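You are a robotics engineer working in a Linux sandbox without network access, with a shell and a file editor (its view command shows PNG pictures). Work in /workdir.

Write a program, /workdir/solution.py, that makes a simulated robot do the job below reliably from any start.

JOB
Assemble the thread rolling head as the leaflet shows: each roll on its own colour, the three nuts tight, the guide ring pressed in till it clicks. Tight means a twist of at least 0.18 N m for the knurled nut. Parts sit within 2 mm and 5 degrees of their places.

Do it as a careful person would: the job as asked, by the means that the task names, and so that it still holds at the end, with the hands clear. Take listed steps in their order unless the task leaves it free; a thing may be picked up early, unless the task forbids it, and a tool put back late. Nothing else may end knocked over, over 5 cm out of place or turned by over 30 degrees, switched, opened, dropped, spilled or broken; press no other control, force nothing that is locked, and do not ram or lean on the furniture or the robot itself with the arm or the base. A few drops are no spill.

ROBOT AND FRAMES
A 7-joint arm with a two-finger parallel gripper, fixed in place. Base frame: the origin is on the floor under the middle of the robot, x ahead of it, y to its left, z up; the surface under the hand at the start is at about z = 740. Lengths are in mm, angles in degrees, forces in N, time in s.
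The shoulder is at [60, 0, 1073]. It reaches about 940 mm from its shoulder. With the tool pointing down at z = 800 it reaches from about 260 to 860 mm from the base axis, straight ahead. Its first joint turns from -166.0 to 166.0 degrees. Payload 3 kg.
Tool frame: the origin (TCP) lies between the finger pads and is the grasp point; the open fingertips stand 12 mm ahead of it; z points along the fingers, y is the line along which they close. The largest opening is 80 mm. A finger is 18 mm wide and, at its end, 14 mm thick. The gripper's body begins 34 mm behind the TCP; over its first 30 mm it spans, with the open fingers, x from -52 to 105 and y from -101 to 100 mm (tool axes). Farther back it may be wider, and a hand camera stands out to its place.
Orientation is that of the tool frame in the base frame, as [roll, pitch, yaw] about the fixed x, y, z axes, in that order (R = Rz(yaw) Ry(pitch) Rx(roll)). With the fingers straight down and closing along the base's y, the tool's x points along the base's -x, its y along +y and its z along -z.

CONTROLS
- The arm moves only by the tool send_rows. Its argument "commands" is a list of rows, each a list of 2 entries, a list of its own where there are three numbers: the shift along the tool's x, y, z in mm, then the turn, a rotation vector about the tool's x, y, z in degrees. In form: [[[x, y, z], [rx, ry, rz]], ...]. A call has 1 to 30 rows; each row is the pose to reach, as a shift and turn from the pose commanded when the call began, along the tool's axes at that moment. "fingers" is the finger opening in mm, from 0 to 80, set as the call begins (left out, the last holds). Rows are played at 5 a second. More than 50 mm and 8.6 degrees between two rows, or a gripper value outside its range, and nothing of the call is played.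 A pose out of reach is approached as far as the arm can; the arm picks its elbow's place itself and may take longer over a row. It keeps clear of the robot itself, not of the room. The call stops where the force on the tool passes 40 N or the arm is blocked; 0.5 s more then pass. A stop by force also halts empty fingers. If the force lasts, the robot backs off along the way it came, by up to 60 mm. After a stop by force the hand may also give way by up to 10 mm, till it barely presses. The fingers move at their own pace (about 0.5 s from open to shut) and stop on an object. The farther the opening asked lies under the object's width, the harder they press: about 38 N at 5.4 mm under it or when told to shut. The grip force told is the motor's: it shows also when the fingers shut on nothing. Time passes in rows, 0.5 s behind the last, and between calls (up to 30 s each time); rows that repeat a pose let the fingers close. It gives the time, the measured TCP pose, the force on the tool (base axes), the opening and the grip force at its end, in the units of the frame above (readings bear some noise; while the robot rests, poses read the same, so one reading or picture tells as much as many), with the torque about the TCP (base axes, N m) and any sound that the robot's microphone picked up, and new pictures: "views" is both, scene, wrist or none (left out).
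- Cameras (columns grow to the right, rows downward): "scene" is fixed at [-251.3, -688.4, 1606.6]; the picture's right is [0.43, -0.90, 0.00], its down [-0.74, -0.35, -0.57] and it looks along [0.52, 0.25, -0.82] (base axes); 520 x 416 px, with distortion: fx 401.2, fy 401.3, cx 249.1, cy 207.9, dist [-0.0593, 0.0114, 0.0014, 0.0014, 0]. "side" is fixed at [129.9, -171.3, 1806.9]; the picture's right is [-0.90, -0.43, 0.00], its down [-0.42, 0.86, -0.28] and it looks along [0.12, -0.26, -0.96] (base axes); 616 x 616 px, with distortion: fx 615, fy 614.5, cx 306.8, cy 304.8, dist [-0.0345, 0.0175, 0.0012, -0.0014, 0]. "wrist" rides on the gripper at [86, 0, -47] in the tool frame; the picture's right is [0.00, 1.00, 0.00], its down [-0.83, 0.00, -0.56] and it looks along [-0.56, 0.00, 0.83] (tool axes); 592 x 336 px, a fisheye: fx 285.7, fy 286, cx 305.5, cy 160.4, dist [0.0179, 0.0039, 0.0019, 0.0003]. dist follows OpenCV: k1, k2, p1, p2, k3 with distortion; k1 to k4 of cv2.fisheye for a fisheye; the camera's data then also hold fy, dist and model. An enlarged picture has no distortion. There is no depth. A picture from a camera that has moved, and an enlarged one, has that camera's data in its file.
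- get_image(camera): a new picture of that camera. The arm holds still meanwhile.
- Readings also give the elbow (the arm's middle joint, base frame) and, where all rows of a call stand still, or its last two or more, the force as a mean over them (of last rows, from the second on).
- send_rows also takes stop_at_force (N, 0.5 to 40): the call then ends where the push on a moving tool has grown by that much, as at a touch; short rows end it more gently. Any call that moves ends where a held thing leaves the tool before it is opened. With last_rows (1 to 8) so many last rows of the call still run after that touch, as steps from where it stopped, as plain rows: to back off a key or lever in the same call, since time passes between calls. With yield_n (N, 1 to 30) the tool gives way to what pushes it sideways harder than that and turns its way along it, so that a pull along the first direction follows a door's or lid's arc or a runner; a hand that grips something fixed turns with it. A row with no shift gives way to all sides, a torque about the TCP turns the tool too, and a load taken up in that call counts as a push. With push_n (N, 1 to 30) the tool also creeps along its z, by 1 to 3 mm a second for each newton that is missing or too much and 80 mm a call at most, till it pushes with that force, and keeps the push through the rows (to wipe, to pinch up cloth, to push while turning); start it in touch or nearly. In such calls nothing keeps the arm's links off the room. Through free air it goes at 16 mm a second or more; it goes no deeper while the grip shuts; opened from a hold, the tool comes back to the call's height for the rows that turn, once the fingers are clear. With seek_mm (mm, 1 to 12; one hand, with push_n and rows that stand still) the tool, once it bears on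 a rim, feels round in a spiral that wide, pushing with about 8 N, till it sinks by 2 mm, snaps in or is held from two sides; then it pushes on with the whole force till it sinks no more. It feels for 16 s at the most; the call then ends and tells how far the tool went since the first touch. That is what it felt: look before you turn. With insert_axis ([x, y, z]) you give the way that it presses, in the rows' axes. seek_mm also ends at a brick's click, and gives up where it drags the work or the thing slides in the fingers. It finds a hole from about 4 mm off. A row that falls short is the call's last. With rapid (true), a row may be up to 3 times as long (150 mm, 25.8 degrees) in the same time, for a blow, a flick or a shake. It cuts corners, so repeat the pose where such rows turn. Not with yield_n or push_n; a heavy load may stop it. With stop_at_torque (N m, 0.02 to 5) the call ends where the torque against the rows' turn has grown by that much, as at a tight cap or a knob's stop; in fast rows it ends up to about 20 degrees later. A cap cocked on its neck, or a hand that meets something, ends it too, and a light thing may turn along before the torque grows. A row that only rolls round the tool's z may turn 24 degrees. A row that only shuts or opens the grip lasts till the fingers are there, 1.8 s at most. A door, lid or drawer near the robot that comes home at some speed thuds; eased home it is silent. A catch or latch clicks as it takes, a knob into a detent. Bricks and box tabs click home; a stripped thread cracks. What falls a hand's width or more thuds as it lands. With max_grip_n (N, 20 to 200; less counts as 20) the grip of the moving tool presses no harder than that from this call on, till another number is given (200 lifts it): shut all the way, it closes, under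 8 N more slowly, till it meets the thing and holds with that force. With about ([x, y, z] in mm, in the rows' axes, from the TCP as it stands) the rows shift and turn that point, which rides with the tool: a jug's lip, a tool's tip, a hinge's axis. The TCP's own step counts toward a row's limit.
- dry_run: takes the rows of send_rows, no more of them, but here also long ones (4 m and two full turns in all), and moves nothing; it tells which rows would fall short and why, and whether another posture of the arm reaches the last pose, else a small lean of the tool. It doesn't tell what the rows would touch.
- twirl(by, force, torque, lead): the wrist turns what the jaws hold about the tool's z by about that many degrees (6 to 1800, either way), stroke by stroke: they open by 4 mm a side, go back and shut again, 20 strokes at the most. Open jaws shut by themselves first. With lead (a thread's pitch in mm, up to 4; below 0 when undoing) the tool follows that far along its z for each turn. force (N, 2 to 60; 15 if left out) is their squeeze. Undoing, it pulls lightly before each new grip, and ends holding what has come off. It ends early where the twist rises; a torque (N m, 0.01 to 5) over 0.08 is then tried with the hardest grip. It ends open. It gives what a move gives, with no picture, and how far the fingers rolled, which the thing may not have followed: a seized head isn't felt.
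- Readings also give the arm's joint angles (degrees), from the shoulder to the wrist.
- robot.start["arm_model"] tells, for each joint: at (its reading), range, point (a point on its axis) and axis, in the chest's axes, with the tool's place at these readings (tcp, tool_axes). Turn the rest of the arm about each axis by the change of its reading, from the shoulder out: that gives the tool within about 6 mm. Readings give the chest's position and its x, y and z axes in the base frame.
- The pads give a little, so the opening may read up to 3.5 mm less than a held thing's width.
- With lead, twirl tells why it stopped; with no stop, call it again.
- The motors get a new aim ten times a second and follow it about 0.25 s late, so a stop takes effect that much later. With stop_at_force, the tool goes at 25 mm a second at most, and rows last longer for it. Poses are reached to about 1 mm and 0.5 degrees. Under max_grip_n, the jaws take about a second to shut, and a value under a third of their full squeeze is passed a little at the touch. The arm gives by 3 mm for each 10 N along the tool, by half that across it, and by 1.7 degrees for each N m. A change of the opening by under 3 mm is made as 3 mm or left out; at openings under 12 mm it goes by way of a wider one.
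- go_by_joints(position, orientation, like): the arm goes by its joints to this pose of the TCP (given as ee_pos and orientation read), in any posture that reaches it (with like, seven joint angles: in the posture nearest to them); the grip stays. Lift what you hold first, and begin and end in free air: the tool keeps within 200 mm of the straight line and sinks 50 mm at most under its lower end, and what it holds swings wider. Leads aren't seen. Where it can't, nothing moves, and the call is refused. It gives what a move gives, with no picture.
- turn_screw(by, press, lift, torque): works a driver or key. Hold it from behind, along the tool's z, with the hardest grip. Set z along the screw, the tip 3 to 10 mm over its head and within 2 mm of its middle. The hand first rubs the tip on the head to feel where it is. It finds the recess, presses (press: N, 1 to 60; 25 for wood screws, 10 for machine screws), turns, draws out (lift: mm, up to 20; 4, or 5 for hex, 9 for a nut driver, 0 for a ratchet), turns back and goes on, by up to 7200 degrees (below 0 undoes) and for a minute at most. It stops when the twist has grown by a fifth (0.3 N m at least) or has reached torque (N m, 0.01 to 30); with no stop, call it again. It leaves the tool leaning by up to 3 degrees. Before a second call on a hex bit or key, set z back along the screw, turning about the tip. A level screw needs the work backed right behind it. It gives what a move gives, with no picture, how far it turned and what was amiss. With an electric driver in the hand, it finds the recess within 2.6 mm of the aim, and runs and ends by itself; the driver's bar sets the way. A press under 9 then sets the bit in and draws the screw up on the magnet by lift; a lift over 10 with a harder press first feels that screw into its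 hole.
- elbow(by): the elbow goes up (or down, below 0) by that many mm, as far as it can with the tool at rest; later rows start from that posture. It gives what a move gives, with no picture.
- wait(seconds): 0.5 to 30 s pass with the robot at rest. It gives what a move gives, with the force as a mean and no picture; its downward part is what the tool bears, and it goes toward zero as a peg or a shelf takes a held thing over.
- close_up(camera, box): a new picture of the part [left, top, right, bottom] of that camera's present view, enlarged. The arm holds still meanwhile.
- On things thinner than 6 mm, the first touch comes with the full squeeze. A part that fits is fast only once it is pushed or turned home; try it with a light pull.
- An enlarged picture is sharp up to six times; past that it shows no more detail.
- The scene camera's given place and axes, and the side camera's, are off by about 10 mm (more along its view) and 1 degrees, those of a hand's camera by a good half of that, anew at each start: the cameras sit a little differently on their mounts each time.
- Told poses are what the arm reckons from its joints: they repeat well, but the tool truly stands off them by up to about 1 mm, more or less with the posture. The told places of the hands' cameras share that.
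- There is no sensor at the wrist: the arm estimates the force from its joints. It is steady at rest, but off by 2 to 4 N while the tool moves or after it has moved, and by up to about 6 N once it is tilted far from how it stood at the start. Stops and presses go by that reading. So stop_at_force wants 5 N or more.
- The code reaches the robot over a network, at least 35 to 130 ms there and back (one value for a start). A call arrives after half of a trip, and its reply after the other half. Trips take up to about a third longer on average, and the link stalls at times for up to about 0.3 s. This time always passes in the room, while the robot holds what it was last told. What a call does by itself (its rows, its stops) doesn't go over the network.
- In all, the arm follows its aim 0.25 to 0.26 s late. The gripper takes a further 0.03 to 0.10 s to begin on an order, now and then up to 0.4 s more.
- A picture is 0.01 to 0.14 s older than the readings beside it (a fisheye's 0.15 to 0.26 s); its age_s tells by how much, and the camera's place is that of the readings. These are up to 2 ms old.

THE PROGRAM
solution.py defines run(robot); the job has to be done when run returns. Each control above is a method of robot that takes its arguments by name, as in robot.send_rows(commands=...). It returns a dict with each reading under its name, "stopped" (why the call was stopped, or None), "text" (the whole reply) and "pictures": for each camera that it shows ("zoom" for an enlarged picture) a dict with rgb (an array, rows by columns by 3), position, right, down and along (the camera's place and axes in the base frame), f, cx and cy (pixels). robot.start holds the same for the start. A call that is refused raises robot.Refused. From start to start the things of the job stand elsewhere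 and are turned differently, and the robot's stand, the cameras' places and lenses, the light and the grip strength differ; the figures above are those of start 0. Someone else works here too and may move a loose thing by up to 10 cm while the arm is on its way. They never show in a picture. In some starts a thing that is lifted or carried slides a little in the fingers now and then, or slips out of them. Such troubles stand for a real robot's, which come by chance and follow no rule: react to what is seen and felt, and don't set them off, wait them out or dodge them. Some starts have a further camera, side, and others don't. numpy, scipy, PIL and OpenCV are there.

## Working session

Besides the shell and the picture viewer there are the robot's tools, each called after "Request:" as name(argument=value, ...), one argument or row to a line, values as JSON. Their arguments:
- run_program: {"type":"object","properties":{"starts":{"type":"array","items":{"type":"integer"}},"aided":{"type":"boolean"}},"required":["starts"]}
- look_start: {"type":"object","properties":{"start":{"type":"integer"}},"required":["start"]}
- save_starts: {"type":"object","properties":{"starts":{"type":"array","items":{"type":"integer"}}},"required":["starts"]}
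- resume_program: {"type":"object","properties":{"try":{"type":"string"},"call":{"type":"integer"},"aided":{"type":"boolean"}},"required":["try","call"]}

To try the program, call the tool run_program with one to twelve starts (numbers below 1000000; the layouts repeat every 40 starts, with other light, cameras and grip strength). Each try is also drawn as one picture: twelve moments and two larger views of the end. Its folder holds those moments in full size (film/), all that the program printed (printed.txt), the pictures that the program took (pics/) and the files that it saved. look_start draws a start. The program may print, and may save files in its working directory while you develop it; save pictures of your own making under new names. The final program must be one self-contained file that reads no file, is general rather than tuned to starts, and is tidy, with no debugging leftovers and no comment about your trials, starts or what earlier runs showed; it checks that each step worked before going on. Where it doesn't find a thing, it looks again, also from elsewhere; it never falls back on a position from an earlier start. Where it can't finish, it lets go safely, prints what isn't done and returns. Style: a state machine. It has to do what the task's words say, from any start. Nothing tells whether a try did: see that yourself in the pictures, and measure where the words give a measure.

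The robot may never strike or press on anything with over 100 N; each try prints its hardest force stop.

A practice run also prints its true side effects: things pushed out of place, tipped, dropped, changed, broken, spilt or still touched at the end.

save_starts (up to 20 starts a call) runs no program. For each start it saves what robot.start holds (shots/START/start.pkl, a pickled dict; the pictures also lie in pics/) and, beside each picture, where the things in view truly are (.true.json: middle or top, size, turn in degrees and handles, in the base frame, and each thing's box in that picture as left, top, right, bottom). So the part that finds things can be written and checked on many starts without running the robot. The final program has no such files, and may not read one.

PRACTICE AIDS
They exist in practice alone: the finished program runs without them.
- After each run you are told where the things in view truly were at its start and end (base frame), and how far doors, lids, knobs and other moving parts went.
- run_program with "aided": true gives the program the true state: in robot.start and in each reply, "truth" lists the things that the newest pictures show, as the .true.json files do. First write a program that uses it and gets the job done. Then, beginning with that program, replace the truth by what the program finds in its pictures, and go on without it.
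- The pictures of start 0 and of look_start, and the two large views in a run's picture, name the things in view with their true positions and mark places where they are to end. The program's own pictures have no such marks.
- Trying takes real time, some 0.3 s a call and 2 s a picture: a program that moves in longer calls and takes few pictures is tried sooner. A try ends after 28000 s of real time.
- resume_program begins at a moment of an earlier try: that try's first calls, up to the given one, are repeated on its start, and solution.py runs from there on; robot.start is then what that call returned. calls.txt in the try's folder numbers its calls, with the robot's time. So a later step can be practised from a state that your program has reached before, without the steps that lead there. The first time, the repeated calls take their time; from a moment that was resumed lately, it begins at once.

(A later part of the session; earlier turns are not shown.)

```bash
cd /workdir && ls && wc -l src/*.py && cat build.py res.py && cat src/a_head.py src/b_vision.py
```

```text
body.py
build.py
cal0.pkl
cal1.py
cal2.py
dim.py
dim2.py
dim3.py
dim4.py
hand.py
kin.py
lib.py
mont.py
pics
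res.py
runs
shots
solution.py
src
start0
t_app.py
t_cal.py
t_cmd.py
t_det.py
t_det2.py
t_det3.py
t_hand.py
t_show.py
v
  105 src/a_head.py
  188 src/b_vision.py
  247 src/c_parts.py
  162 src/d_bench.py
  131 src/e_arm.py
  374 src/f_machine.py
   50 src/x1.py
   50 src/xbase.py
   61 src/xvis.py
  109 src/z_dev.py
 1477 total
import sys,glob
parts=['a_head','b_vision','c_parts','d_bench','e_arm','f_machine']
import os
src=''.join(open(f'/workdir/src/{p}.py').read() for p in parts if os.path.exists(f'/workdir/src/{p}.py'))
if __name__=='__main__':
    for extra in sys.argv[1:]: src+='\n\n'+open(f'/workdir/src/{extra}.py').read()
    open('/workdir/solution.py','w').write(src)
"""res.py RUN state steps_left [nth] [extra...]: builds solution.py to resume there; prints the call number"""
import sys,pickle,glob,base64,build
run,state,left=sys.argv[1:4]; rest=sys.argv[4:]
nth=int(rest.pop(0)) if rest and rest[0].lstrip('-').isdigit() else 0
f=glob.glob(f'/workdir/runs/{run}*/log.pkl')[0]
L=pickle.load(open(f,'rb'))
c,name,n,blob=[s for s in L['snaps'] if s[1]==state and s[2]==int(left)][nth]
src=build.src+'\n\n'+open('src/z_dev.py').read()+f'\nRESUME = ({name!r}, {base64.b85encode(blob)!r})\n'
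for e in rest: src+='\n\n'+open(f'src/{e}.py').read()
open('solution.py','w').write(src)
print(f.split('/')[-2],'call',c+L.get('base',0))
"""Assembles the thread rolling head in the order of its leaflet.

The hand camera is calibrated on the head's coloured seats, the bench is surveyed, and then each
part is found, gripped, measured in the fingers, set in its place and checked there.
Lengths are in mm, angles in degrees, forces in N; poses are 4 x 4 matrices in the base frame.
"""
from dataclasses import dataclass, replace
from functools import cache, cached_property

import cv2
import numpy as np
from scipy import ndimage
from scipy.optimize import least_squares
from scipy.spatial.transform import Rotation

X, Y, Z = np.eye(3)

# The robot.
SHOULDER = np.array([60.0, 0.0, 1073.0])
CAMERA_AT = np.array([86.0, 0.0, -47.5])
CAMERA_AXES = np.array([[0.0, 1.0, 0.0], [-0.827, 0.0, -0.562], [-0.562, 0.0, 0.827]]).T
FINGERTIP = 12.0

# The head's body: heights are above the bench, radii from its axis.
BENCH_Z = 740.0
FACE_HEIGHT = 70.0
FACE_RADIUS = 66.0
SEAT_CIRCLE = 33.0
STUD_CIRCLE = 52.0
STUD_LENGTH = 45.0
SEAT_DEPTH = 14.0
PAINT_RADII = (12.0, 20.0)
COLOURS = ("red", "blue", "yellow")


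# ---------------------------------------------------------------- geometry

def turn(axis, degrees):
    return Rotation.from_rotvec(np.radians(degrees) * np.asarray(axis, float)).as_matrix()


def pose(position, axes=np.eye(3)):
    result = np.eye(4)
    result[:3, :3], result[:3, 3] = axes, position
    return result


def shifted(frame, shift):
    return pose(frame[:3, 3] + shift, frame[:3, :3])


def swung(frame, spin, pivot):
    return pose(pivot + spin @ (frame[:3, 3] - pivot), spin @ frame[:3, :3])


def apply(frame, points):
    return np.asarray(points) @ frame[:3, :3].T + frame[:3, 3]


def polar(radius, degrees, z=0.0):
    angle = np.radians(degrees)
    return np.stack(np.broadcast_arrays(radius * np.cos(angle), radius * np.sin(angle), z), -1)


def bearing(vector):
    return np.degrees(np.arctan2(vector[1], vector[0]))


def wrap(degrees, period=360.0):
    return (degrees + period / 2) % period - period / 2


def unit(vectors):
    return vectors / (np.linalg.norm(vectors, axis=-1, keepdims=True) + 1e-12)


def apart(a, b):
    """Level distance between points."""
    return np.linalg.norm(np.asarray(a)[..., :2] - np.asarray(b)[..., :2], axis=-1)


def angle_between(a, b):
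    return np.degrees(np.arccos(np.clip(unit(a) @ unit(b), -1, 1)))


def hand_axes(heading, lean=0.0):
    """Fingers down and the camera looking toward heading; lean swings the fingers that way."""
    return turn(Z, heading) @ turn(Y, -lean) @ np.diag([-1.0, 1.0, -1.0])


def box_points(low, high, spacing):
    """Points over the faces of a box."""
    ticks = [np.linspace(a, b, int(np.ceil(abs(b - a) / spacing)) + 1) for a, b in zip(low, high)]
    grid = np.stack(np.meshgrid(*ticks, indexing="ij"), -1).reshape(-1, 3)
    return grid[(np.isclose(grid, low) | np.isclose(grid, high)).any(1)]


def finger_points(opening):
    half = opening / 2
    finger = np.vstack([box_points((-9, half, -6), (9, half + 14, FINGERTIP), 4.5),
                        box_points((-10, half + 3, -20), (10, half + 20, -10), 5),
                        box_points((-10, half + 3, -34), (10, half + 26, -24), 7)])
    return [finger, finger * [1, -1, 1]]


# ---------------------------------------------------------------- pictures

class View:
    """A pinhole picture together with the camera's place and axes."""

    def __init__(self, picture, position=None, axes=None):
        self.rgb = picture["rgb"].astype(np.float32)
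        self.focal = picture["f"]
        self.centre = np.array([picture["cx"], picture["cy"]])
        self.position = np.asarray(picture["position"] if position is None else position, float)
        self.axes = told_axes(picture) if axes is None else axes
        self.hidden = np.zeros(self.rgb.shape[:2], np.uint8)

    def project(self, points):
        local = (np.asarray(points) - self.position) @ self.axes
        return self.centre + self.focal * local[..., :2] / np.maximum(local[..., 2:], 1e-3)

    def pixels_per_mm(self, point):
        return self.focal / np.linalg.norm(point - self.position)

    def on_level(self, pixels, z):
        """Where the rays through these pixels meet the level z."""
        flat = (np.asarray(pixels, float) - self.centre) / self.focal
        rays = np.concatenate([flat, np.ones_like(flat[..., :1])], -1) @ self.axes.T
        return self.position + rays * (z - self.position[2]) / np.minimum(rays[..., 2:], -1e-3)

    def hide(self, points, margin=0):
        """Marks the outline round these points as showing nothing of interest."""
        ahead = points[(points - self.position) @ self.axes[:, 2] > 10]
        if len(ahead) > 2:
            hull = cv2.convexHull(np.clip(self.project(ahead), -9e3, 9e3).astype(np.int32))
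            cv2.fillConvexPoly(self.hidden, hull, 1)
            cv2.polylines(self.hidden, [hull], True, 1, 2 * margin + 1)

    def shows(self, pixels):
        return sample(1.0 - self.hidden, pixels) > 0.99


def told_axes(picture):
    u, _, vt = np.linalg.svd(np.array([picture[key] for key in ("right", "down", "along")]).T)
    return u @ vt


def sample(image, pixels):
    """The image's values at these pixels; zero outside of it."""
    grid = np.clip(pixels, -9, 9e3).astype(np.float32)
    shape = grid.shape[:-1]
    grid = grid.reshape(-1, shape[-1], 2)
    values = cv2.remap(np.asarray(image, np.float32), grid, None, cv2.INTER_LINEAR)
    return values.reshape(shape + image.shape[2:])


def level_grid(low, high, z, step):
    xs, ys = np.meshgrid(np.arange(low[0], high[0], step), np.arange(low[1], high[1], step))
    return np.stack([xs, ys, np.full_like(xs, z)], -1)


def ring_mean(image, inner, outer, step):
    """The mean over a ring about each cell of a top view."""
    reach = int(outer / step) + 1
    radius = np.hypot(*np.mgrid[-reach:reach + 1, -reach:reach + 1]) * step
    kernel = ((radius >= inner) & (radius <= outer)).astype(np.float32)
    return cv2.filter2D(image, -1, kernel / kernel.sum(), borderType=cv2.BORDER_CONSTANT)


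def patch_areas(mask):
    """For each cell of the mask, the number of cells in its connected patch."""
    labels, _ = ndimage.label(mask)
    return np.bincount(labels.ravel())[labels] * mask


def ramp(values, zero, one):
    return np.clip((values - zero) / (one - zero), 0, 1)


def paint_strength(rgb, colour):
    r, g, b = np.moveaxis(rgb, -1, 0)
    return {"red": r - np.maximum(g, b), "yellow": np.minimum(r, g) - b,
            "blue": b - np.maximum(r, 0.9 * g)}[colour]


def materials(view):
    """How much each pixel looks like each material, judged against the green mat."""
    logs = np.log(cv2.GaussianBlur(view.rgb, (0, 0), 0.8) + 6)
    red, blue, light = logs[..., 0] - logs[..., 1], logs[..., 2] - logs[..., 1], logs[..., 1]
    green = (red < -0.15) & (blue < -0.04) & (blue > -0.5) & (light > 3.8) & (view.hidden == 0)
    if green.sum() < 500:
        green = view.hidden >= 0
    red, blue = red - np.median(red[green]), blue - np.median(blue[green])
    shade = cv2.GaussianBlur(cv2.resize(np.dstack([light * green, green]).astype(np.float32), (37, 37),
                                        interpolation=cv2.INTER_AREA), (0, 0), 4)
    shade = (shade[..., 0] + 1e-3 * np.median(light[green])) / (shade[..., 1] + 1e-3)
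    light = light - cv2.resize(shade, light.shape[::-1])
    grey = 2 * red + blue
    warm = 0.45 * red - 0.9 * blue
    plain = ramp(abs(warm), 0.4, 0.25)
    looks = {
        "shown": 1.0,
        "mat": ramp(grey + np.maximum(light, 0), 0.7, 0.45) * plain * ramp(light, -0.95, -0.65),
        "steel": ramp(grey + 0.6 * np.maximum(light, 0), 0.45, 0.75) * plain * ramp(light, -0.35, -0.15),
        "black": ramp(light - 0.3 * np.clip(grey, 0, 1), -0.6, -0.85) * ramp(abs(warm), 0.55, 0.35) * ramp(red, 0.9, 0.7),
        "gold": ramp(warm, 0.35, 0.6) * ramp(blue, 0.0, -0.15) * ramp(light, -0.55, -0.25) * ramp(red, 1.3, 1.1),
        "red": ramp(red, 0.6, 0.9) * ramp(blue, -0.2, -0.05) * ramp(light, -1.3, -1.0),
        "blue": ramp(blue, 0.4, 0.6) * ramp(light, -1.0, -0.7),
    }
    return {name: (look * (1 - view.hidden)).astype(np.float32) for name, look in looks.items()}


# ---------------------------------------------------------------- the head's body

def find_body(view, face_z, low, high):
    """The pose of the body's face where three coloured seats stand together, or None."""
    step = 2.0
    grid = level_grid(low, high, face_z, step)
    top = sample(view.rgb, view.project(grid))
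    rings = [ring_mean(np.clip(paint_strength(top, colour) / (top.sum(2) + 40), 0, 0.2), *PAINT_RADII, step)
             for colour in COLOURS]
    best, found = 0.09, None
    for yaw in range(0, 360, 4):
        shifts = np.round(polar(SEAT_CIRCLE, yaw + 120 * np.arange(3))[:, 1::-1] / step).astype(int)
        score = np.min([np.roll(ring, -shift, (0, 1)) for ring, shift in zip(rings, shifts)], 0)
        cell = np.unravel_index(score.argmax(), score.shape)
        if score[cell] > best:
            best, found = score[cell], pose(grid[cell], turn(Z, yaw))
    return found


def seat_pixel(view, centre, colour):
    """The pixel of a coloured seat's middle, from the two edges of its paint, or None."""
    paint = paint_strength(view.rgb, colour)
    spokes = polar(1, np.arange(0, 360, 4))
    centre, scale = np.array(centre), 1.0
    for span in (3.5, 1.5):
        steps = np.linspace(-span, span, 41)
        points, radii = [], []
        for radius, sign in zip(PAINT_RADII, (1, -1)):
            lines = centre + (scale * radius + steps)[:, None] * spokes[:, None]
            slope = sign * ndimage.gaussian_filter1d(sample(paint, view.project(lines)), 2, order=1, mode="nearest")
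            offset, height = peaks(slope, steps)
            good = height > 0.5 * np.median(height)
            points.append((centre + (scale * radius + offset)[:, None] * spokes)[good])
            radii.append(np.full(good.sum(), radius))
        points, radii = np.vstack(points), np.concatenate(radii)
        if len(points) < len(spokes):
            return None
        fit = least_squares(lambda x: apart(points, x) - x[2] * radii, [*centre[:2], scale],
                            loss="cauchy", f_scale=0.15)
        centre[:2], scale = fit.x[:2], fit.x[2]
    return view.project(centre) if np.median(abs(fit.fun)) < 0.3 else None


def peaks(curves, steps, weight=1.0):
    """Place and height of each curve's highest point, between its samples."""
    index = np.clip((curves * weight).argmax(1), 1, len(steps) - 2)
    rows = np.arange(len(curves))
    for _ in range(2):
        uphill = np.argmax([curves[rows, index + k] for k in (-1, 0, 1)], 0) - 1
        index = np.clip(index + uphill, 1, len(steps) - 2)
    before, top, after = (curves[rows, index + k] for k in (-1, 0, 1))
    between = np.clip(0.5 * (before - after) / np.minimum(before - 2 * top + after, -1e-6), -1, 1)
    return steps[index] + between * (steps[1] - steps[0]), top * (top >= np.maximum(before, after))


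def mounted_view(picture, tool, mount):
    """The view of a hand camera that sits off its told place by mount (a shift and a turn)."""
    twist = Rotation.from_rotvec(tool[:3, :3] @ mount[3:], degrees=True).as_matrix()
    return View(picture, apply(tool, CAMERA_AT + mount[:3]), twist @ told_axes(picture))


def solve_mount(sightings, body):
    """The camera's mount and the body's pose from sightings (view, tool pose, seat pixels)."""
    def body_at(x):
        return pose(x[6:9], turn(Z, x[9]))

    def misses(x):
        seats = apply(body_at(x), polar(SEAT_CIRCLE, 120 * np.arange(3)))
        result = [x[:3] / 6, x[3:6] / 0.6, x[10:] / 0.15]
        for (view, tool, pixels), jitter in zip(sightings, x[10:].reshape(-1, 3)):
            twist = Rotation.from_rotvec(tool[:3, :3] @ x[3:6], degrees=True).as_matrix()
            local = (seats - apply(tool, CAMERA_AT + x[:3]) - jitter) @ twist @ view.axes
            result.append((view.centre + view.focal * local[:, :2] / local[:, 2:] - pixels).ravel() / 0.2)
        return np.concatenate(result)

    guess = np.r_[np.zeros(6), body[:3, 3], bearing(body[:3, 0]), np.zeros(3 * len(sightings))]
    fit = least_squares(misses, guess, x_scale="jac")
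    return fit.x[:6], body_at(fit.x), np.sqrt(np.mean(fit.fun ** 2))
```

```bash
cd /workdir && cat src/c_parts.py
```

```text
# ---------------------------------------------------------------- the parts

@dataclass(eq=False)
class Kind:
    """A kind of part. Its origin is the middle of its foot and its z axis points up."""
    name: str
    material: str
    radius: float       # where the fingers take it
    height: float
    bore: float         # radius of its hole
    chamfer: float
    grip_depth: float   # how far the fingertips reach below its top
    shoulder: float = 0.0   # height at which the gripped wall begins
    collar: float = 0.0     # radius below that height
    rest: float = 0.0       # how far over its seat it rests until it is screwed or pressed home
    top_only: bool = False  # whether only the edges of its top are to be matched

    @property
    def width(self):
        return 2 * self.radius

    @cached_property
    def crown(self):
        return replace(self, top_only=True)

    @property
    def extent(self):
        return PLATE_REACH if self is PLATE else self.radius


SPINDLE = Kind("roll spindle", "steel", 7.0, 47.0, 0.0, 1.5, 19.0)
BUSH = Kind("bronze bush", "gold", 11.0, 26.4, 7.25, 1.0, 17.0)
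ROLLS = [Kind(colour + " thread roll", colour.replace("yellow", "gold"), 22.5, 26.0, 11.25, 1.0, 14.0)
         for colour in COLOURS]
SLEEVE = Kind("spacer sleeve", "black", 8.0, 27.0, 4.3, 0.8, 17.0)
PLATE = Kind("head plate", "steel", 19.4, 17.0, 14.7, 0.85, 8.5, 7.0)
NUT = Kind("knurled nut", "steel", 13.0, 17.0, 4.3, 0.8, 8.0, 7.0, 8.0, 7.9)
RING = Kind("guide ring", "gold", 18.0, 20.2, 11.1, 0.85, 8.5, 10.2, 14.5, 1.1)
KINDS = [PLATE, *ROLLS, RING, NUT, BUSH, SLEEVE, SPINDLE]

PLATE_THICKNESS = 7.0
PLATE_REACH = 63.5
PLATE_HOLES = [(SEAT_CIRCLE, 0, 7.45), (STUD_CIRCLE, 60, 4.45)]   # circle, first angle, radius


def circle_edges(centre, radius, faces):
    """Rows of point, tangent and the two adjoining faces' normals, given as (outward, up)."""
    angles = np.linspace(0, 360, int(np.clip(5 * radius, 24, 72)), endpoint=False)
    return np.stack([centre + polar(radius, angles), polar(1, angles + 90),
                     *(polar(out, angles, up) for out, up in faces)], 1)


@cache
def crease_edges(kind):
    """The circles at which a part's faces meet."""
    cut, top, slope = kind.chamfer, kind.height, np.sqrt(0.5)
    circles = []
    for z, up, radius in ((top, 1, kind.radius), (0.0, -1, kind.collar or kind.radius)):
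        circles += [(z, radius - cut, (0, up), (slope, up * slope)),
                    (z - up * cut, radius, (1, 0), (slope, up * slope))]
        if kind.bore:
            circles += [(z, kind.bore + cut, (0, up), (-slope, up * slope)),
                        (z - up * cut, kind.bore, (-slope, up * slope), (-slope, up * slope))]
    if kind is PLATE:
        holes = [circle_edges(polar(circle, first + 120 * i, PLATE_THICKNESS), radius, [(0, 1), (0, 1)])
                 for circle, first, radius in PLATE_HOLES for i in range(3)]
        return np.vstack(holes + [crease_edges(PLATE.crown)])
    if kind.collar:
        circles[5] = (kind.shoulder + cut, kind.radius, (1, 0), (slope, -slope))
    if kind.name.endswith("roll"):
        circles[2] = (top, 12.45, (0, 1), (0, 1))
        circles.append((top, 20.5, (0, 1), (0, 1)))
    return np.vstack([circle_edges(z * Z, r, faces) for z, r, *faces in circles if z > top / 2 + 2 or not kind.top_only])


def visible_edges(kind, frame, view):
    """Points and tangents (in the part's frame) of the edges that the view shows."""
    eye = apply(np.linalg.inv(frame), view.position)
    edges = crease_edges(kind)
    sight = unit(eye - edges[:, 0])
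    edges = edges[np.maximum((edges[:, 2] * sight).sum(1), (edges[:, 3] * sight).sum(1)) > 0.1]
    points, tangents = edges[:, 0], edges[:, 1]
    if kind is not PLATE and not kind.top_only and np.hypot(*eye[:2]) > 1.5 * kind.radius:
        graze = np.degrees(np.arccos(kind.radius / np.hypot(*eye[:2])))
        heights = np.linspace(kind.shoulder + 2, kind.height - 2, int((kind.height - kind.shoulder) / 1.5))
        sides = np.vstack([polar(kind.radius, bearing(eye) + side * graze, heights) for side in (-1, 1)])
        points, tangents = np.vstack([points, sides]), np.vstack([tangents, np.tile(Z, (len(sides), 1))])
    shown = view.shows(view.project(apply(frame, points)))
    return points[shown], tangents[shown]


def pixels_and_normals(view, frame, points, tangents):
    pixels = view.project(apply(frame, points))
    along = unit(view.project(apply(frame, points + 0.05 * tangents)) - pixels)
    return pixels, along[:, ::-1] * [1, -1]


class Edges:
    """A picture's edges, to which those of a part are matched."""

    def __init__(self, view):
        self.view = view
        tone = cv2.GaussianBlur(np.log(view.rgb + 25), (0, 0), 1.0)
        gx, gy = (cv2.Sobel(tone, cv2.CV_32F, *order) / 8 for order in ((1, 0), (0, 1)))
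        self.tensor = np.dstack([(gx * gx).sum(2), (gx * gy).sum(2), (gy * gy).sum(2)])
        self.floor = 2 * np.sqrt(np.median(self.tensor[..., 0] + self.tensor[..., 2])) + 0.006

    def contrast(self, pixels, normals):
        """The picture's slope along the normals, less its slope across them."""
        xx, xy, yy = np.moveaxis(sample(self.tensor, pixels), -1, 0)
        nx, ny = normals[..., 0], normals[..., 1]
        along = np.maximum(xx * nx * nx + 2 * xy * nx * ny + yy * ny * ny, 0)
        return np.maximum(np.sqrt(along) - np.sqrt(np.maximum(xx + yy - along, 0)), 0)

    def search(self, kind, frames, slides=(), reach=0.0):
        """The best match, scored from 0 to 1, among the frames, each slid by up to reach."""
        best = 0.0, frames[0]
        step = 1.5 / self.view.pixels_per_mm(frames[0][:3, 3])
        ticks = step * np.arange(-(reach // step), reach // step + 1)
        shifts = np.zeros((1, 3))
        for slide in slides:
            shifts = (shifts[:, None] + ticks[:, None] * slide).reshape(-1, 3)
        for frame in frames:
            points, tangents = visible_edges(kind, frame, self.view)
            if len(points) >= 20:
                _, normals = pixels_and_normals(self.view, frame, points, tangents)
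                contrast = self.contrast(self.view.project(apply(frame, points) + shifts[:, None]), normals)
                scores = (contrast / (contrast + 2 * self.floor)).mean(1)
                if scores.max() > best[0]:
                    best = scores.max(), shifted(frame, shifts[scores.argmax()])
        return best

    def refine(self, kind, frame, slides, hinges=()):
        """Slides and turns the frame onto the nearest edges; gives the match and the frame."""
        def moved(x):
            spin = Rotation.from_rotvec(x[len(slides):] @ np.reshape(hinges, (-1, 3)), degrees=True).as_matrix()
            return shifted(swung(frame, spin, apply(frame, kind.height * Z)), x[:len(slides)] @ np.array(slides))

        for span in (1.0, 0.6, 0.4):
            points, tangents = visible_edges(kind, frame, self.view)
            if len(points) < 20:
                break
            pixels, normals = pixels_and_normals(self.view, frame, points, tangents)
            steps = np.linspace(-1, 1, 21) * max(span * self.view.pixels_per_mm(frame[:3, 3]), 2.5)
            curves = self.contrast(pixels[:, None] + steps[:, None] * normals[:, None], normals[:, None])
            offsets, heights = peaks(curves, steps, np.exp(-2 * (steps / steps[-1]) ** 2))
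            weights = ramp(heights, 0.5 * self.floor, 4 * self.floor)

            def misses(x):
                now = self.view.project(apply(moved(x), points))
                return np.r_[weights * (((now - pixels) * normals).sum(1) - offsets), 0.05 * x]

            frame = moved(least_squares(misses, np.zeros(len(slides) + len(hinges)), loss="cauchy", f_scale=0.6).x)
        return self.search(kind, [frame])

    def fit_standing(self, kind, frame):
        """The match and the frame of a part that stands on the bench about here."""
        if kind is PLATE:
            _, frame = self.search(PLATE.crown, [frame], (X, Y), 6)
            _, frame = self.search(kind, [frame @ pose(np.zeros(3), turn(Z, yaw)) for yaw in range(0, 120, 1)])
            return self.refine(kind, frame, (X, Y), (Z,))
        _, frame = self.search(kind, [frame], (X, Y), 12 if kind is SLEEVE else 6)
        return self.refine(kind, frame, (X, Y))


@dataclass(eq=False)
class Part:
    kind: Kind
    frame: np.ndarray
    sureness: float = 1.0

    @property
    def middle(self):
        return apply(self.frame, self.kind.height / 2 * Z)

    def outline(self):
        """Points round its top and its foot."""
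        kind, rim = self.kind, np.arange(0, 360, 20)
        foot = polar(np.where(rim % 120 == 60, PLATE_REACH, 44.0) if kind is PLATE else kind.radius, rim)
        return apply(self.frame, np.vstack([foot, polar(kind.radius, rim, kind.height)]))

    def face_points(self):
        """Points on its top face."""
        kind = self.kind
        return apply(self.frame, polar((kind.radius + kind.bore) / 2, np.arange(0, 360, 30), kind.height))


def standing_score(kind, view, looks, grid):
    """How much the view looks as if such a part stood on each cell of the grid."""
    def mean(material, inner, outer, height=kind.height):
        return ring_mean(sample(looks[material], view.project(grid + height * Z)), inner, outer, 1.0)

    if kind is PLATE:
        level = PLATE_THICKNESS
        scores = [mean("steel", 21, 25, level), 1.3 * mean("steel", 27, 39, level), 1.3 - mean("steel", 0, 12),
                  1.15 - mean("steel", 66, 72, level), 1.4 - mean("steel", 50, 60, level)]
    elif kind is SLEEVE:
        scores = [mean("black", 0, 7.5, kind.height / 2) * mean("black", 0, 7.5),
                  1.6 * mean("mat", 12, 17, kind.height / 2) - 0.2]
    else:
        scores = [mean(kind.material, kind.bore + 1 if kind.bore else 0, kind.radius - (2.5 if kind in ROLLS else 1)),
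                  1.15 - 1.3 * mean(kind.material, kind.radius + 2, kind.radius + 5),
                  0.3 + 1.3 * mean("mat", kind.radius + 3, kind.radius + 12)]
        if kind.material != "steel":
            scores.append(1.5 - mean(kind.material, 0, kind.bore - 2))
    return np.min(scores, 0) * (mean("shown", 0, kind.radius + 3) > 0.93)


def candidates(kind, view, looks, bench_z):
    """Places where a patch of the right material and size suggests such a part."""
    labels, _ = ndimage.label(looks[kind.material] > 0.5)
    for rows, columns in ndimage.find_objects(labels):
        corners = [(column, row) for column in (columns.start, columns.stop) for row in (rows.start, rows.stop)]
        corners = view.on_level(corners, bench_z + kind.height)
        low, high = corners.min(0), corners.max(0)
        steep = apart(corners.mean(0), view.position) < 1.5 * (view.position[2] - bench_z) + 40
        if steep and kind.extent < apart(low, high) < 4 * kind.extent + 130:
            grid = level_grid(low - 16, high + 16, bench_z, 1.0)
            score = cv2.GaussianBlur(standing_score(kind, view, looks, grid), (0, 0), 1.0)
            if score.max() > 0.5:
                yield Part(kind, pose(grid[np.unravel_index(score.argmax(), score.shape)]), score.max())


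def sight_parts(view, looks, bench_z):
    """The parts that stand upright on the bench in this view, the surest first."""
    edges, found, parts = Edges(view), [], []
    for kind in KINDS:
        for part in candidates(kind, view, looks, bench_z):
            if part.sureness > (0.7 if kind.material == "steel" else 0.5):
                match, frame = edges.fit_standing(kind, part.frame)
                found.append(Part(kind, frame, match * part.sureness))
    for part in sorted(found, key=lambda part: -part.sureness):
        top = view.project(apply(part.frame, part.kind.height * Z))
        if part.sureness > 0.36 and not any(encloses(view.project(other.outline()), top) for other in parts):
            parts.append(part)
    return parts


def encloses(pixels, pixel):
    return cv2.pointPolygonTest(cv2.convexHull(pixels.astype(np.float32)), pixel.tolist(), False) >= 0


def overlap(part, other):
    extent = sum(42.0 if p.kind is PLATE else p.kind.radius for p in (part, other))
    return apart(part.middle, other.middle) < extent - 1
```

```bash
cd /workdir && cat src/d_bench.py src/e_arm.py
```

```text
# ---------------------------------------------------------------- the bench

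BASE_HALF, BASE_HEIGHT = 80.0, 13.0
LEAFLET_WIDTH, LEAFLET_LENGTH, LEAFLET_SLOPE = 420.0, 300.0, 51.0
CLUTTER_HEIGHT = 24.0
HAND = np.vstack([box_points((-22, -101, -55), (22, 101, -34), 11), box_points((-32, -103, -105), (32, 103, -55), 16),
                  box_points((-53, -24, -92), (-25, 24, -42), 12), box_points((66, -18, -76), (106, 18, -36), 12),
                  box_points((25, -8, -105), (75, 8, -60), 16), box_points((-48, -90, -170), (48, 48, -105), 32)])


def wrist_at(tool):
    """Where the wrist's middle lies when the arm stretches toward this tool pose."""
    along = tool[:3, 2]
    flange = tool[:3, 3] - 207 * along
    outward = flange - SHOULDER
    return flange - 88 * unit(outward - (outward @ along) * along)


def reachable(tool):
    return 230 < np.linalg.norm(wrist_at(tool) - SHOULDER) < 708


def prism_gap(level_gap, points, top):
    rise = points[:, 2] - top
    return np.where((level_gap > 0) & (rise > 0), np.hypot(level_gap, rise), np.maximum(level_gap, rise))


def cylinder_gap(points, centre, radius, top):
    return prism_gap(apart(points, centre) - radius, points, top)


class Bench:
    """What is known of the bench: the head, the leaflet, the mat, the parts and other clutter."""
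    STEP = 2.0

    def __init__(self, body):
        self.body = body
        self.z = body[2, 3] - FACE_HEIGHT
        self.studs = apply(body, polar(STUD_CIRCLE, 60 + 120 * np.arange(3)))
        self.loose, self.fitted = [], []
        self.leaflet = None
        self.grid = level_grid(body[:3, 3] - 660, body[:3, 3] + 660, self.z, self.STEP)
        self.bare, self.white, self.table = np.zeros((3, *self.grid.shape[:2]), bool)
        self.clutter_gap = np.full(self.bare.shape, 1e3, np.float32)

    def cells(self, table, points):
        index = np.round((points[..., :2] - self.grid[0, 0, :2]) / self.STEP).astype(int)
        index = np.clip(index, 0, min(table.shape) - 1)
        return table[index[..., 1], index[..., 0]]

    def hide_fixtures(self, view):
        rim = np.arange(0, 360, 15)
        top = 54 if any(part.kind is PLATE for part in self.fitted) else 34 * bool(self.fitted)
        view.hide(apply(self.body, np.vstack([polar(FACE_RADIUS + 1, rim, z) for z in (-30, 0)]
                                             + [polar(56, rim, top)])), 1)
        view.hide(apply(self.body, box_points((-BASE_HALF, -BASE_HALF, -FACE_HEIGHT),
                                              (BASE_HALF, BASE_HALF, BASE_HEIGHT - FACE_HEIGHT), 200)))
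        for stud in self.studs:
            view.hide(stud + np.vstack([polar(14 if top > 50 else 8, rim, z) for z in (0, max(top, STUD_LENGTH))]), 1)
        if self.leaflet:
            place, half = self.leaflet
            sheet = box_points((0, -half, 0), (LEAFLET_LENGTH, half, 0), 20) @ turn(Y, -LEAFLET_SLOPE).T
            view.hide(apply(place, np.vstack([sheet, sheet * [1, 1, 0]])))

    def map_ground(self, view):
        """Enters where the view shows bare mat, and where something pale."""
        self.hide_fixtures(view)
        looks = materials(view)
        pixels = view.project(self.grid)
        steep = apart(self.grid, view.position) < 1.5 * (view.position[2] - self.z)
        self.bare |= steep & (sample(looks["mat"], pixels) > 0.6)
        self.white |= steep & (sample(looks["steel"], pixels) > 0.6)

    def map_fixtures(self):
        """Finds the table's outline and the leaflet's foot; tells whether the leaflet was seen."""
        mat = patch_areas(ndimage.binary_opening(self.bare, iterations=3)) * self.STEP ** 2 > 3e4
        if not mat.any():
            return False
        outline = cv2.convexHull(np.argwhere(mat)[:, ::-1].astype(np.int32))
        self.table = cv2.fillConvexPoly(np.zeros(mat.shape, np.uint8), outline, 1) > 0
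        solid = ndimage.binary_opening(self.white & ~self.bare, iterations=2)
        border = self.grid[solid & ndimage.binary_dilation(mat, iterations=2)] - self.body[:3, 3]
        best, leaflet = 110, None
        for yaw in bearing(self.body[:3, 0]) + 180 + np.arange(-50, 50, 0.5):
            back, across, _ = (border @ turn(Z, yaw)).T
            counts, edges = np.histogram(back, np.arange(110, 330, 2))
            counts = np.convolve(counts, np.ones(2), "valid")
            if counts.max() > best:
                best, depth = counts.max(), edges[counts.argmax() + 1]
                foot = np.sort(across[abs(back - depth) < 3])
                inside = np.searchsorted(foot, foot + LEAFLET_WIDTH + 4) - np.arange(len(foot))
                ends = foot[inside.argmax()], foot[inside.argmax() + inside.max() - 1]
                middle = self.body[:3, 3] + turn(Z, yaw) @ [depth - 2, np.mean(ends), -FACE_HEIGHT]
                leaflet = pose(middle, turn(Z, yaw)), LEAFLET_WIDTH - min(ends[1] - ends[0], LEAFLET_WIDTH) / 2
        self.leaflet = leaflet
        return leaflet is not None

    def map_clutter(self):
        """Enters the pale things that are no parts."""
        solid = self.white & ~self.bare & self.table
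        for part in self.loose:
            solid &= apart(self.grid, part.middle) > part.kind.extent + 5
        solid = patch_areas(ndimage.binary_opening(solid, iterations=2)) * self.STEP ** 2 > 1500
        self.clutter_gap = ndimage.distance_transform_edt(~solid) * self.STEP - self.STEP / 2

    def observe(self, view):
        """Brings the list of loose parts up to date with the view; gives the parts in it."""
        self.hide_fixtures(view)
        looks = materials(view)
        self.loose = [part for part in self.loose
                      if sample(looks["mat"], view.project(part.face_points())).mean() < 0.8]
        parts = [part for part in sight_parts(view, looks, self.z) if self.may_stand(part)]
        for part in parts:
            rivals = [other for other in self.loose if overlap(part, other)]
            if all(other.sureness < part.sureness for other in rivals):
                self.loose = [other for other in self.loose if other not in rivals] + [part]
        return parts

    def may_stand(self, part):
        rim = part.frame[:3, 3] + polar(part.kind.radius - 3, np.arange(0, 360, 45), 1.0)
        return self.cells(self.table, rim).all() and min(self.base_gap(rim).min(), self.leaflet_gap(rim).min()) > 0

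    def leaflet_gap(self, points):
        if self.leaflet is None:
            return np.full(len(points), 1e3)
        place, half = self.leaflet
        back, across, up = apply(np.linalg.inv(place), points).T
        cos, sin, _ = polar(1, LEAFLET_SLOPE)
        along = np.clip(back * cos + up * sin, 0, LEAFLET_LENGTH)
        front = np.where(up * cos > back * sin, np.hypot(back - along * cos, up - along * sin),
                         np.maximum(up - LEAFLET_LENGTH * sin, up * cos - back * sin))
        side = abs(across) - half
        return np.where((front > 0) & (side > 0), np.hypot(front, side), np.maximum(front, side))

    def base_gap(self, points):
        local = abs(apply(np.linalg.inv(self.body), points)[:, :2]) - BASE_HALF
        return prism_gap(np.linalg.norm(np.maximum(local, 0), axis=1) + np.minimum(local.max(1), 0),
                         points, self.z + BASE_HEIGHT)

    def gap(self, points, ignore=None):
        """Each point's distance from the nearest thing on the bench."""
        gaps = [self.leaflet_gap(points), self.base_gap(points),
                cylinder_gap(points, self.body[:3, 3], FACE_RADIUS, self.body[2, 3]),
                prism_gap(self.cells(self.clutter_gap, points), points, self.z + CLUTTER_HEIGHT)]
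        gaps += [cylinder_gap(points, stud, 4.0, stud[2] + STUD_LENGTH) for stud in self.studs]
        for part in self.loose + self.fitted:
            if part is not ignore:
                top = part.middle[2] + part.kind.height / 2
                gaps.append(cylinder_gap(points, part.middle, part.kind.radius, top))
                if part.kind is PLATE:
                    gaps.append(cylinder_gap(points, part.middle, PLATE_REACH, part.frame[2, 3] + PLATE_THICKNESS))
        return np.min(gaps, 0)

    def room(self, tool, opening, ignore=None):
        """The room round the fingers, and that round the rest of the hand and the forearm."""
        hand = apply(tool, HAND)
        wrist = wrist_at(tool)
        forearm = wrist + np.arange(0, 250, 50)[:, None] * unit(SHOULDER - wrist)
        return (self.gap(apply(tool, np.vstack(finger_points(opening))), ignore).min(),
                min(self.gap(hand).min(), hand[:, 2].min() - self.z, self.gap(forearm).min() - 60))


# ---------------------------------------------------------------- the arm

class Trouble(Exception):
    """A step did not go as it should."""


def azimuth(point):
    return bearing(point - SHOULDER)


def hand_pose(position, heading, lean=0.0):
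    """A tool pose whose heading is counted from the direction away from the robot."""
    return pose(position, hand_axes(azimuth(position) + heading, lean))


def heading_of(tool):
    return wrap(bearing(tool[:3, 1]) - 90 - azimuth(tool[:3, 3]) - 45) + 45


def viewing_pose(target, heading, lean, span):
    """The tool pose that aims the hand camera at the target."""
    axes = hand_axes(azimuth(target) + heading, lean)
    return pose(target - axes @ (CAMERA_AT + span * CAMERA_AXES[:, 2]), axes)


def distance(a, b):
    """How far two tool poses differ, taken at a hand's breadth."""
    return np.linalg.norm(a[:3, 3] - b[:3, 3]) + 50 * Rotation.from_matrix(a[:3, :3].T @ b[:3, :3]).magnitude()


def halfway(a, b, share):
    spin = Rotation.from_matrix(a[:3, :3].T @ b[:3, :3]).as_rotvec()
    return pose(a[:3, 3] + share * (b[:3, 3] - a[:3, 3]), a[:3, :3] @ Rotation.from_rotvec(share * spin).as_matrix())


def between(start, goal):
    """Eased poses from start to goal, round the robot's base and within the wrist's range."""
    def coordinates(tool):
        position, heading = tool[:3, 3], heading_of(tool)
        tilt = Rotation.from_matrix(hand_pose(position, heading)[:3, :3].T @ tool[:3, :3])
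        return np.r_[apart(position, SHOULDER), azimuth(position), position[2], heading, tilt.as_rotvec(degrees=True)]

    first, last = coordinates(start), coordinates(goal)
    change = last - first
    length = np.linalg.norm([change[0], np.radians(change[1]) * max(first[0], last[0]), change[2]])
    angle = abs(change[1] + change[3]) + np.linalg.norm(change[4:])
    shares = np.linspace(0, 1, int(1.5 * max(length / 46, angle / 8)) + 2)[1:]
    poses = []
    for share in shares ** 2 * (3 - 2 * shares):
        radius, around, z, heading, *tilt = first + share * change
        upright = hand_pose(SHOULDER * [1, 1, 0] + polar(radius, around, z), heading)
        poses.append(upright @ pose(np.zeros(3), Rotation.from_rotvec(tilt, degrees=True).as_matrix()))
    return poses


class Arm:
    """The robot's controls in terms of poses, and its latest readings."""

    def __init__(self, robot):
        self.robot = robot
        self.mount = np.zeros(6)
        self.lens = robot.start["pictures"]["wrist"]
        self.note(robot.start)

    def note(self, reply):
        self.reply = reply
        self.tool = pose(reply["ee_pos"], Rotation.from_euler("xyz", reply["orientation"], degrees=True).as_matrix())
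        self.aim = self.tool
        self.width = reply["grip_width"]
        self.clicked = any(sound in str(reply.get("heard")) for sound in ("snap", "click"))
        return reply.get("stopped")

    def play(self, poses, batch=20, **options):
        """Sends the poses as rows; gives the reason for a stop, if there was one."""
        for first in range(0, len(poses), batch):
            goals = poses[first:first + batch]
            rows = [np.linalg.inv(self.aim) @ goal for goal in goals]
            turns = np.array([Rotation.from_matrix(row[:3, :3]).as_rotvec(degrees=True) for row in rows])
            commands = [[row[:3, 3].tolist(), spin.tolist()] for row, spin in zip(rows, turns)]
            stopped = self.note(self.robot.send_rows(commands=commands, **options))
            if stopped:
                return stopped
            self.aim = goals[-1]
        return None

    def move(self, *goals, **options):
        """Goes through the goals in free air and comes to rest at the last."""
        poses = [self.aim]
        for goal in goals:
            if distance(poses[-1], goal) > 1.5 or goal is goals[-1]:
                poses += between(poses[-1], goal)
        stopped = self.play(poses[1:] + poses[-1:], **options)
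        if stopped or distance(self.tool, goals[-1]) > 6:
            raise Trouble(f"the arm did not get there ({stopped or 'out of reach'})")
        self.aim = halfway(self.aim, self.tool, 0.3)

    def lower(self, depth, force, step=2.0):
        """Goes straight down until something bears the hand; tells whether something did."""
        drops = np.linspace(0, depth, int(depth / step) + 2)[1:]
        return bool(self.play([shifted(self.aim, -drop * Z) for drop in drops], 30, stop_at_force=force))

    def feel_in(self, width, force):
        """Presses straight down, feeling round for the hole where the part bears on a rim."""
        down = self.aim[:3, :3].T @ -Z
        self.note(self.robot.send_rows(commands=2 * [[[0, 0, 0], [0, 0, 0]]], push_n=force, seek_mm=width,
                                       insert_axis=down.tolist()))

    def roll(self, degrees, sink, opening):
        """Sets the fingers, then turns the upright hand clockwise while it sinks."""
        shares = np.r_[np.zeros(3), np.linspace(0, 1, int(abs(degrees) / 23) + 2)[1:]]
        goal = shifted(self.aim, -sink * Z) @ pose(np.zeros(3), turn(Z, degrees))
        commands = [[[0, 0, sink * share], [0, 0, degrees * share]] for share in shares]
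        if self.note(self.robot.send_rows(commands=commands, fingers=opening)):
            raise Trouble("the hand met something while it turned")
        self.aim = goal

    def fingers(self, opening):
        self.play([self.aim], fingers=float(np.clip(opening, 0, 80)))

    def look(self, target, half):
        """An enlarged picture from the hand camera, half pixels to each side of the target."""
        ray = (apply(np.linalg.inv(self.tool), target) - CAMERA_AT) @ CAMERA_AXES
        pixel = [self.lens["cx"], self.lens["cy"]] + self.lens["f"] * np.radians(angle_between(ray, Z)) * unit(ray[:2])
        column, row = np.clip(pixel, half, np.array(self.lens["rgb"].shape[1::-1]) - half)
        box = [int(edge) for edge in (column - half, row - half, column + half, row + half)]
        view = mounted_view(self.robot.close_up(camera="wrist", box=box)["pictures"]["zoom"], self.tool, self.mount)
        for finger in finger_points(self.width):
            view.hide(apply(self.tool, finger), 4)
        return view
```

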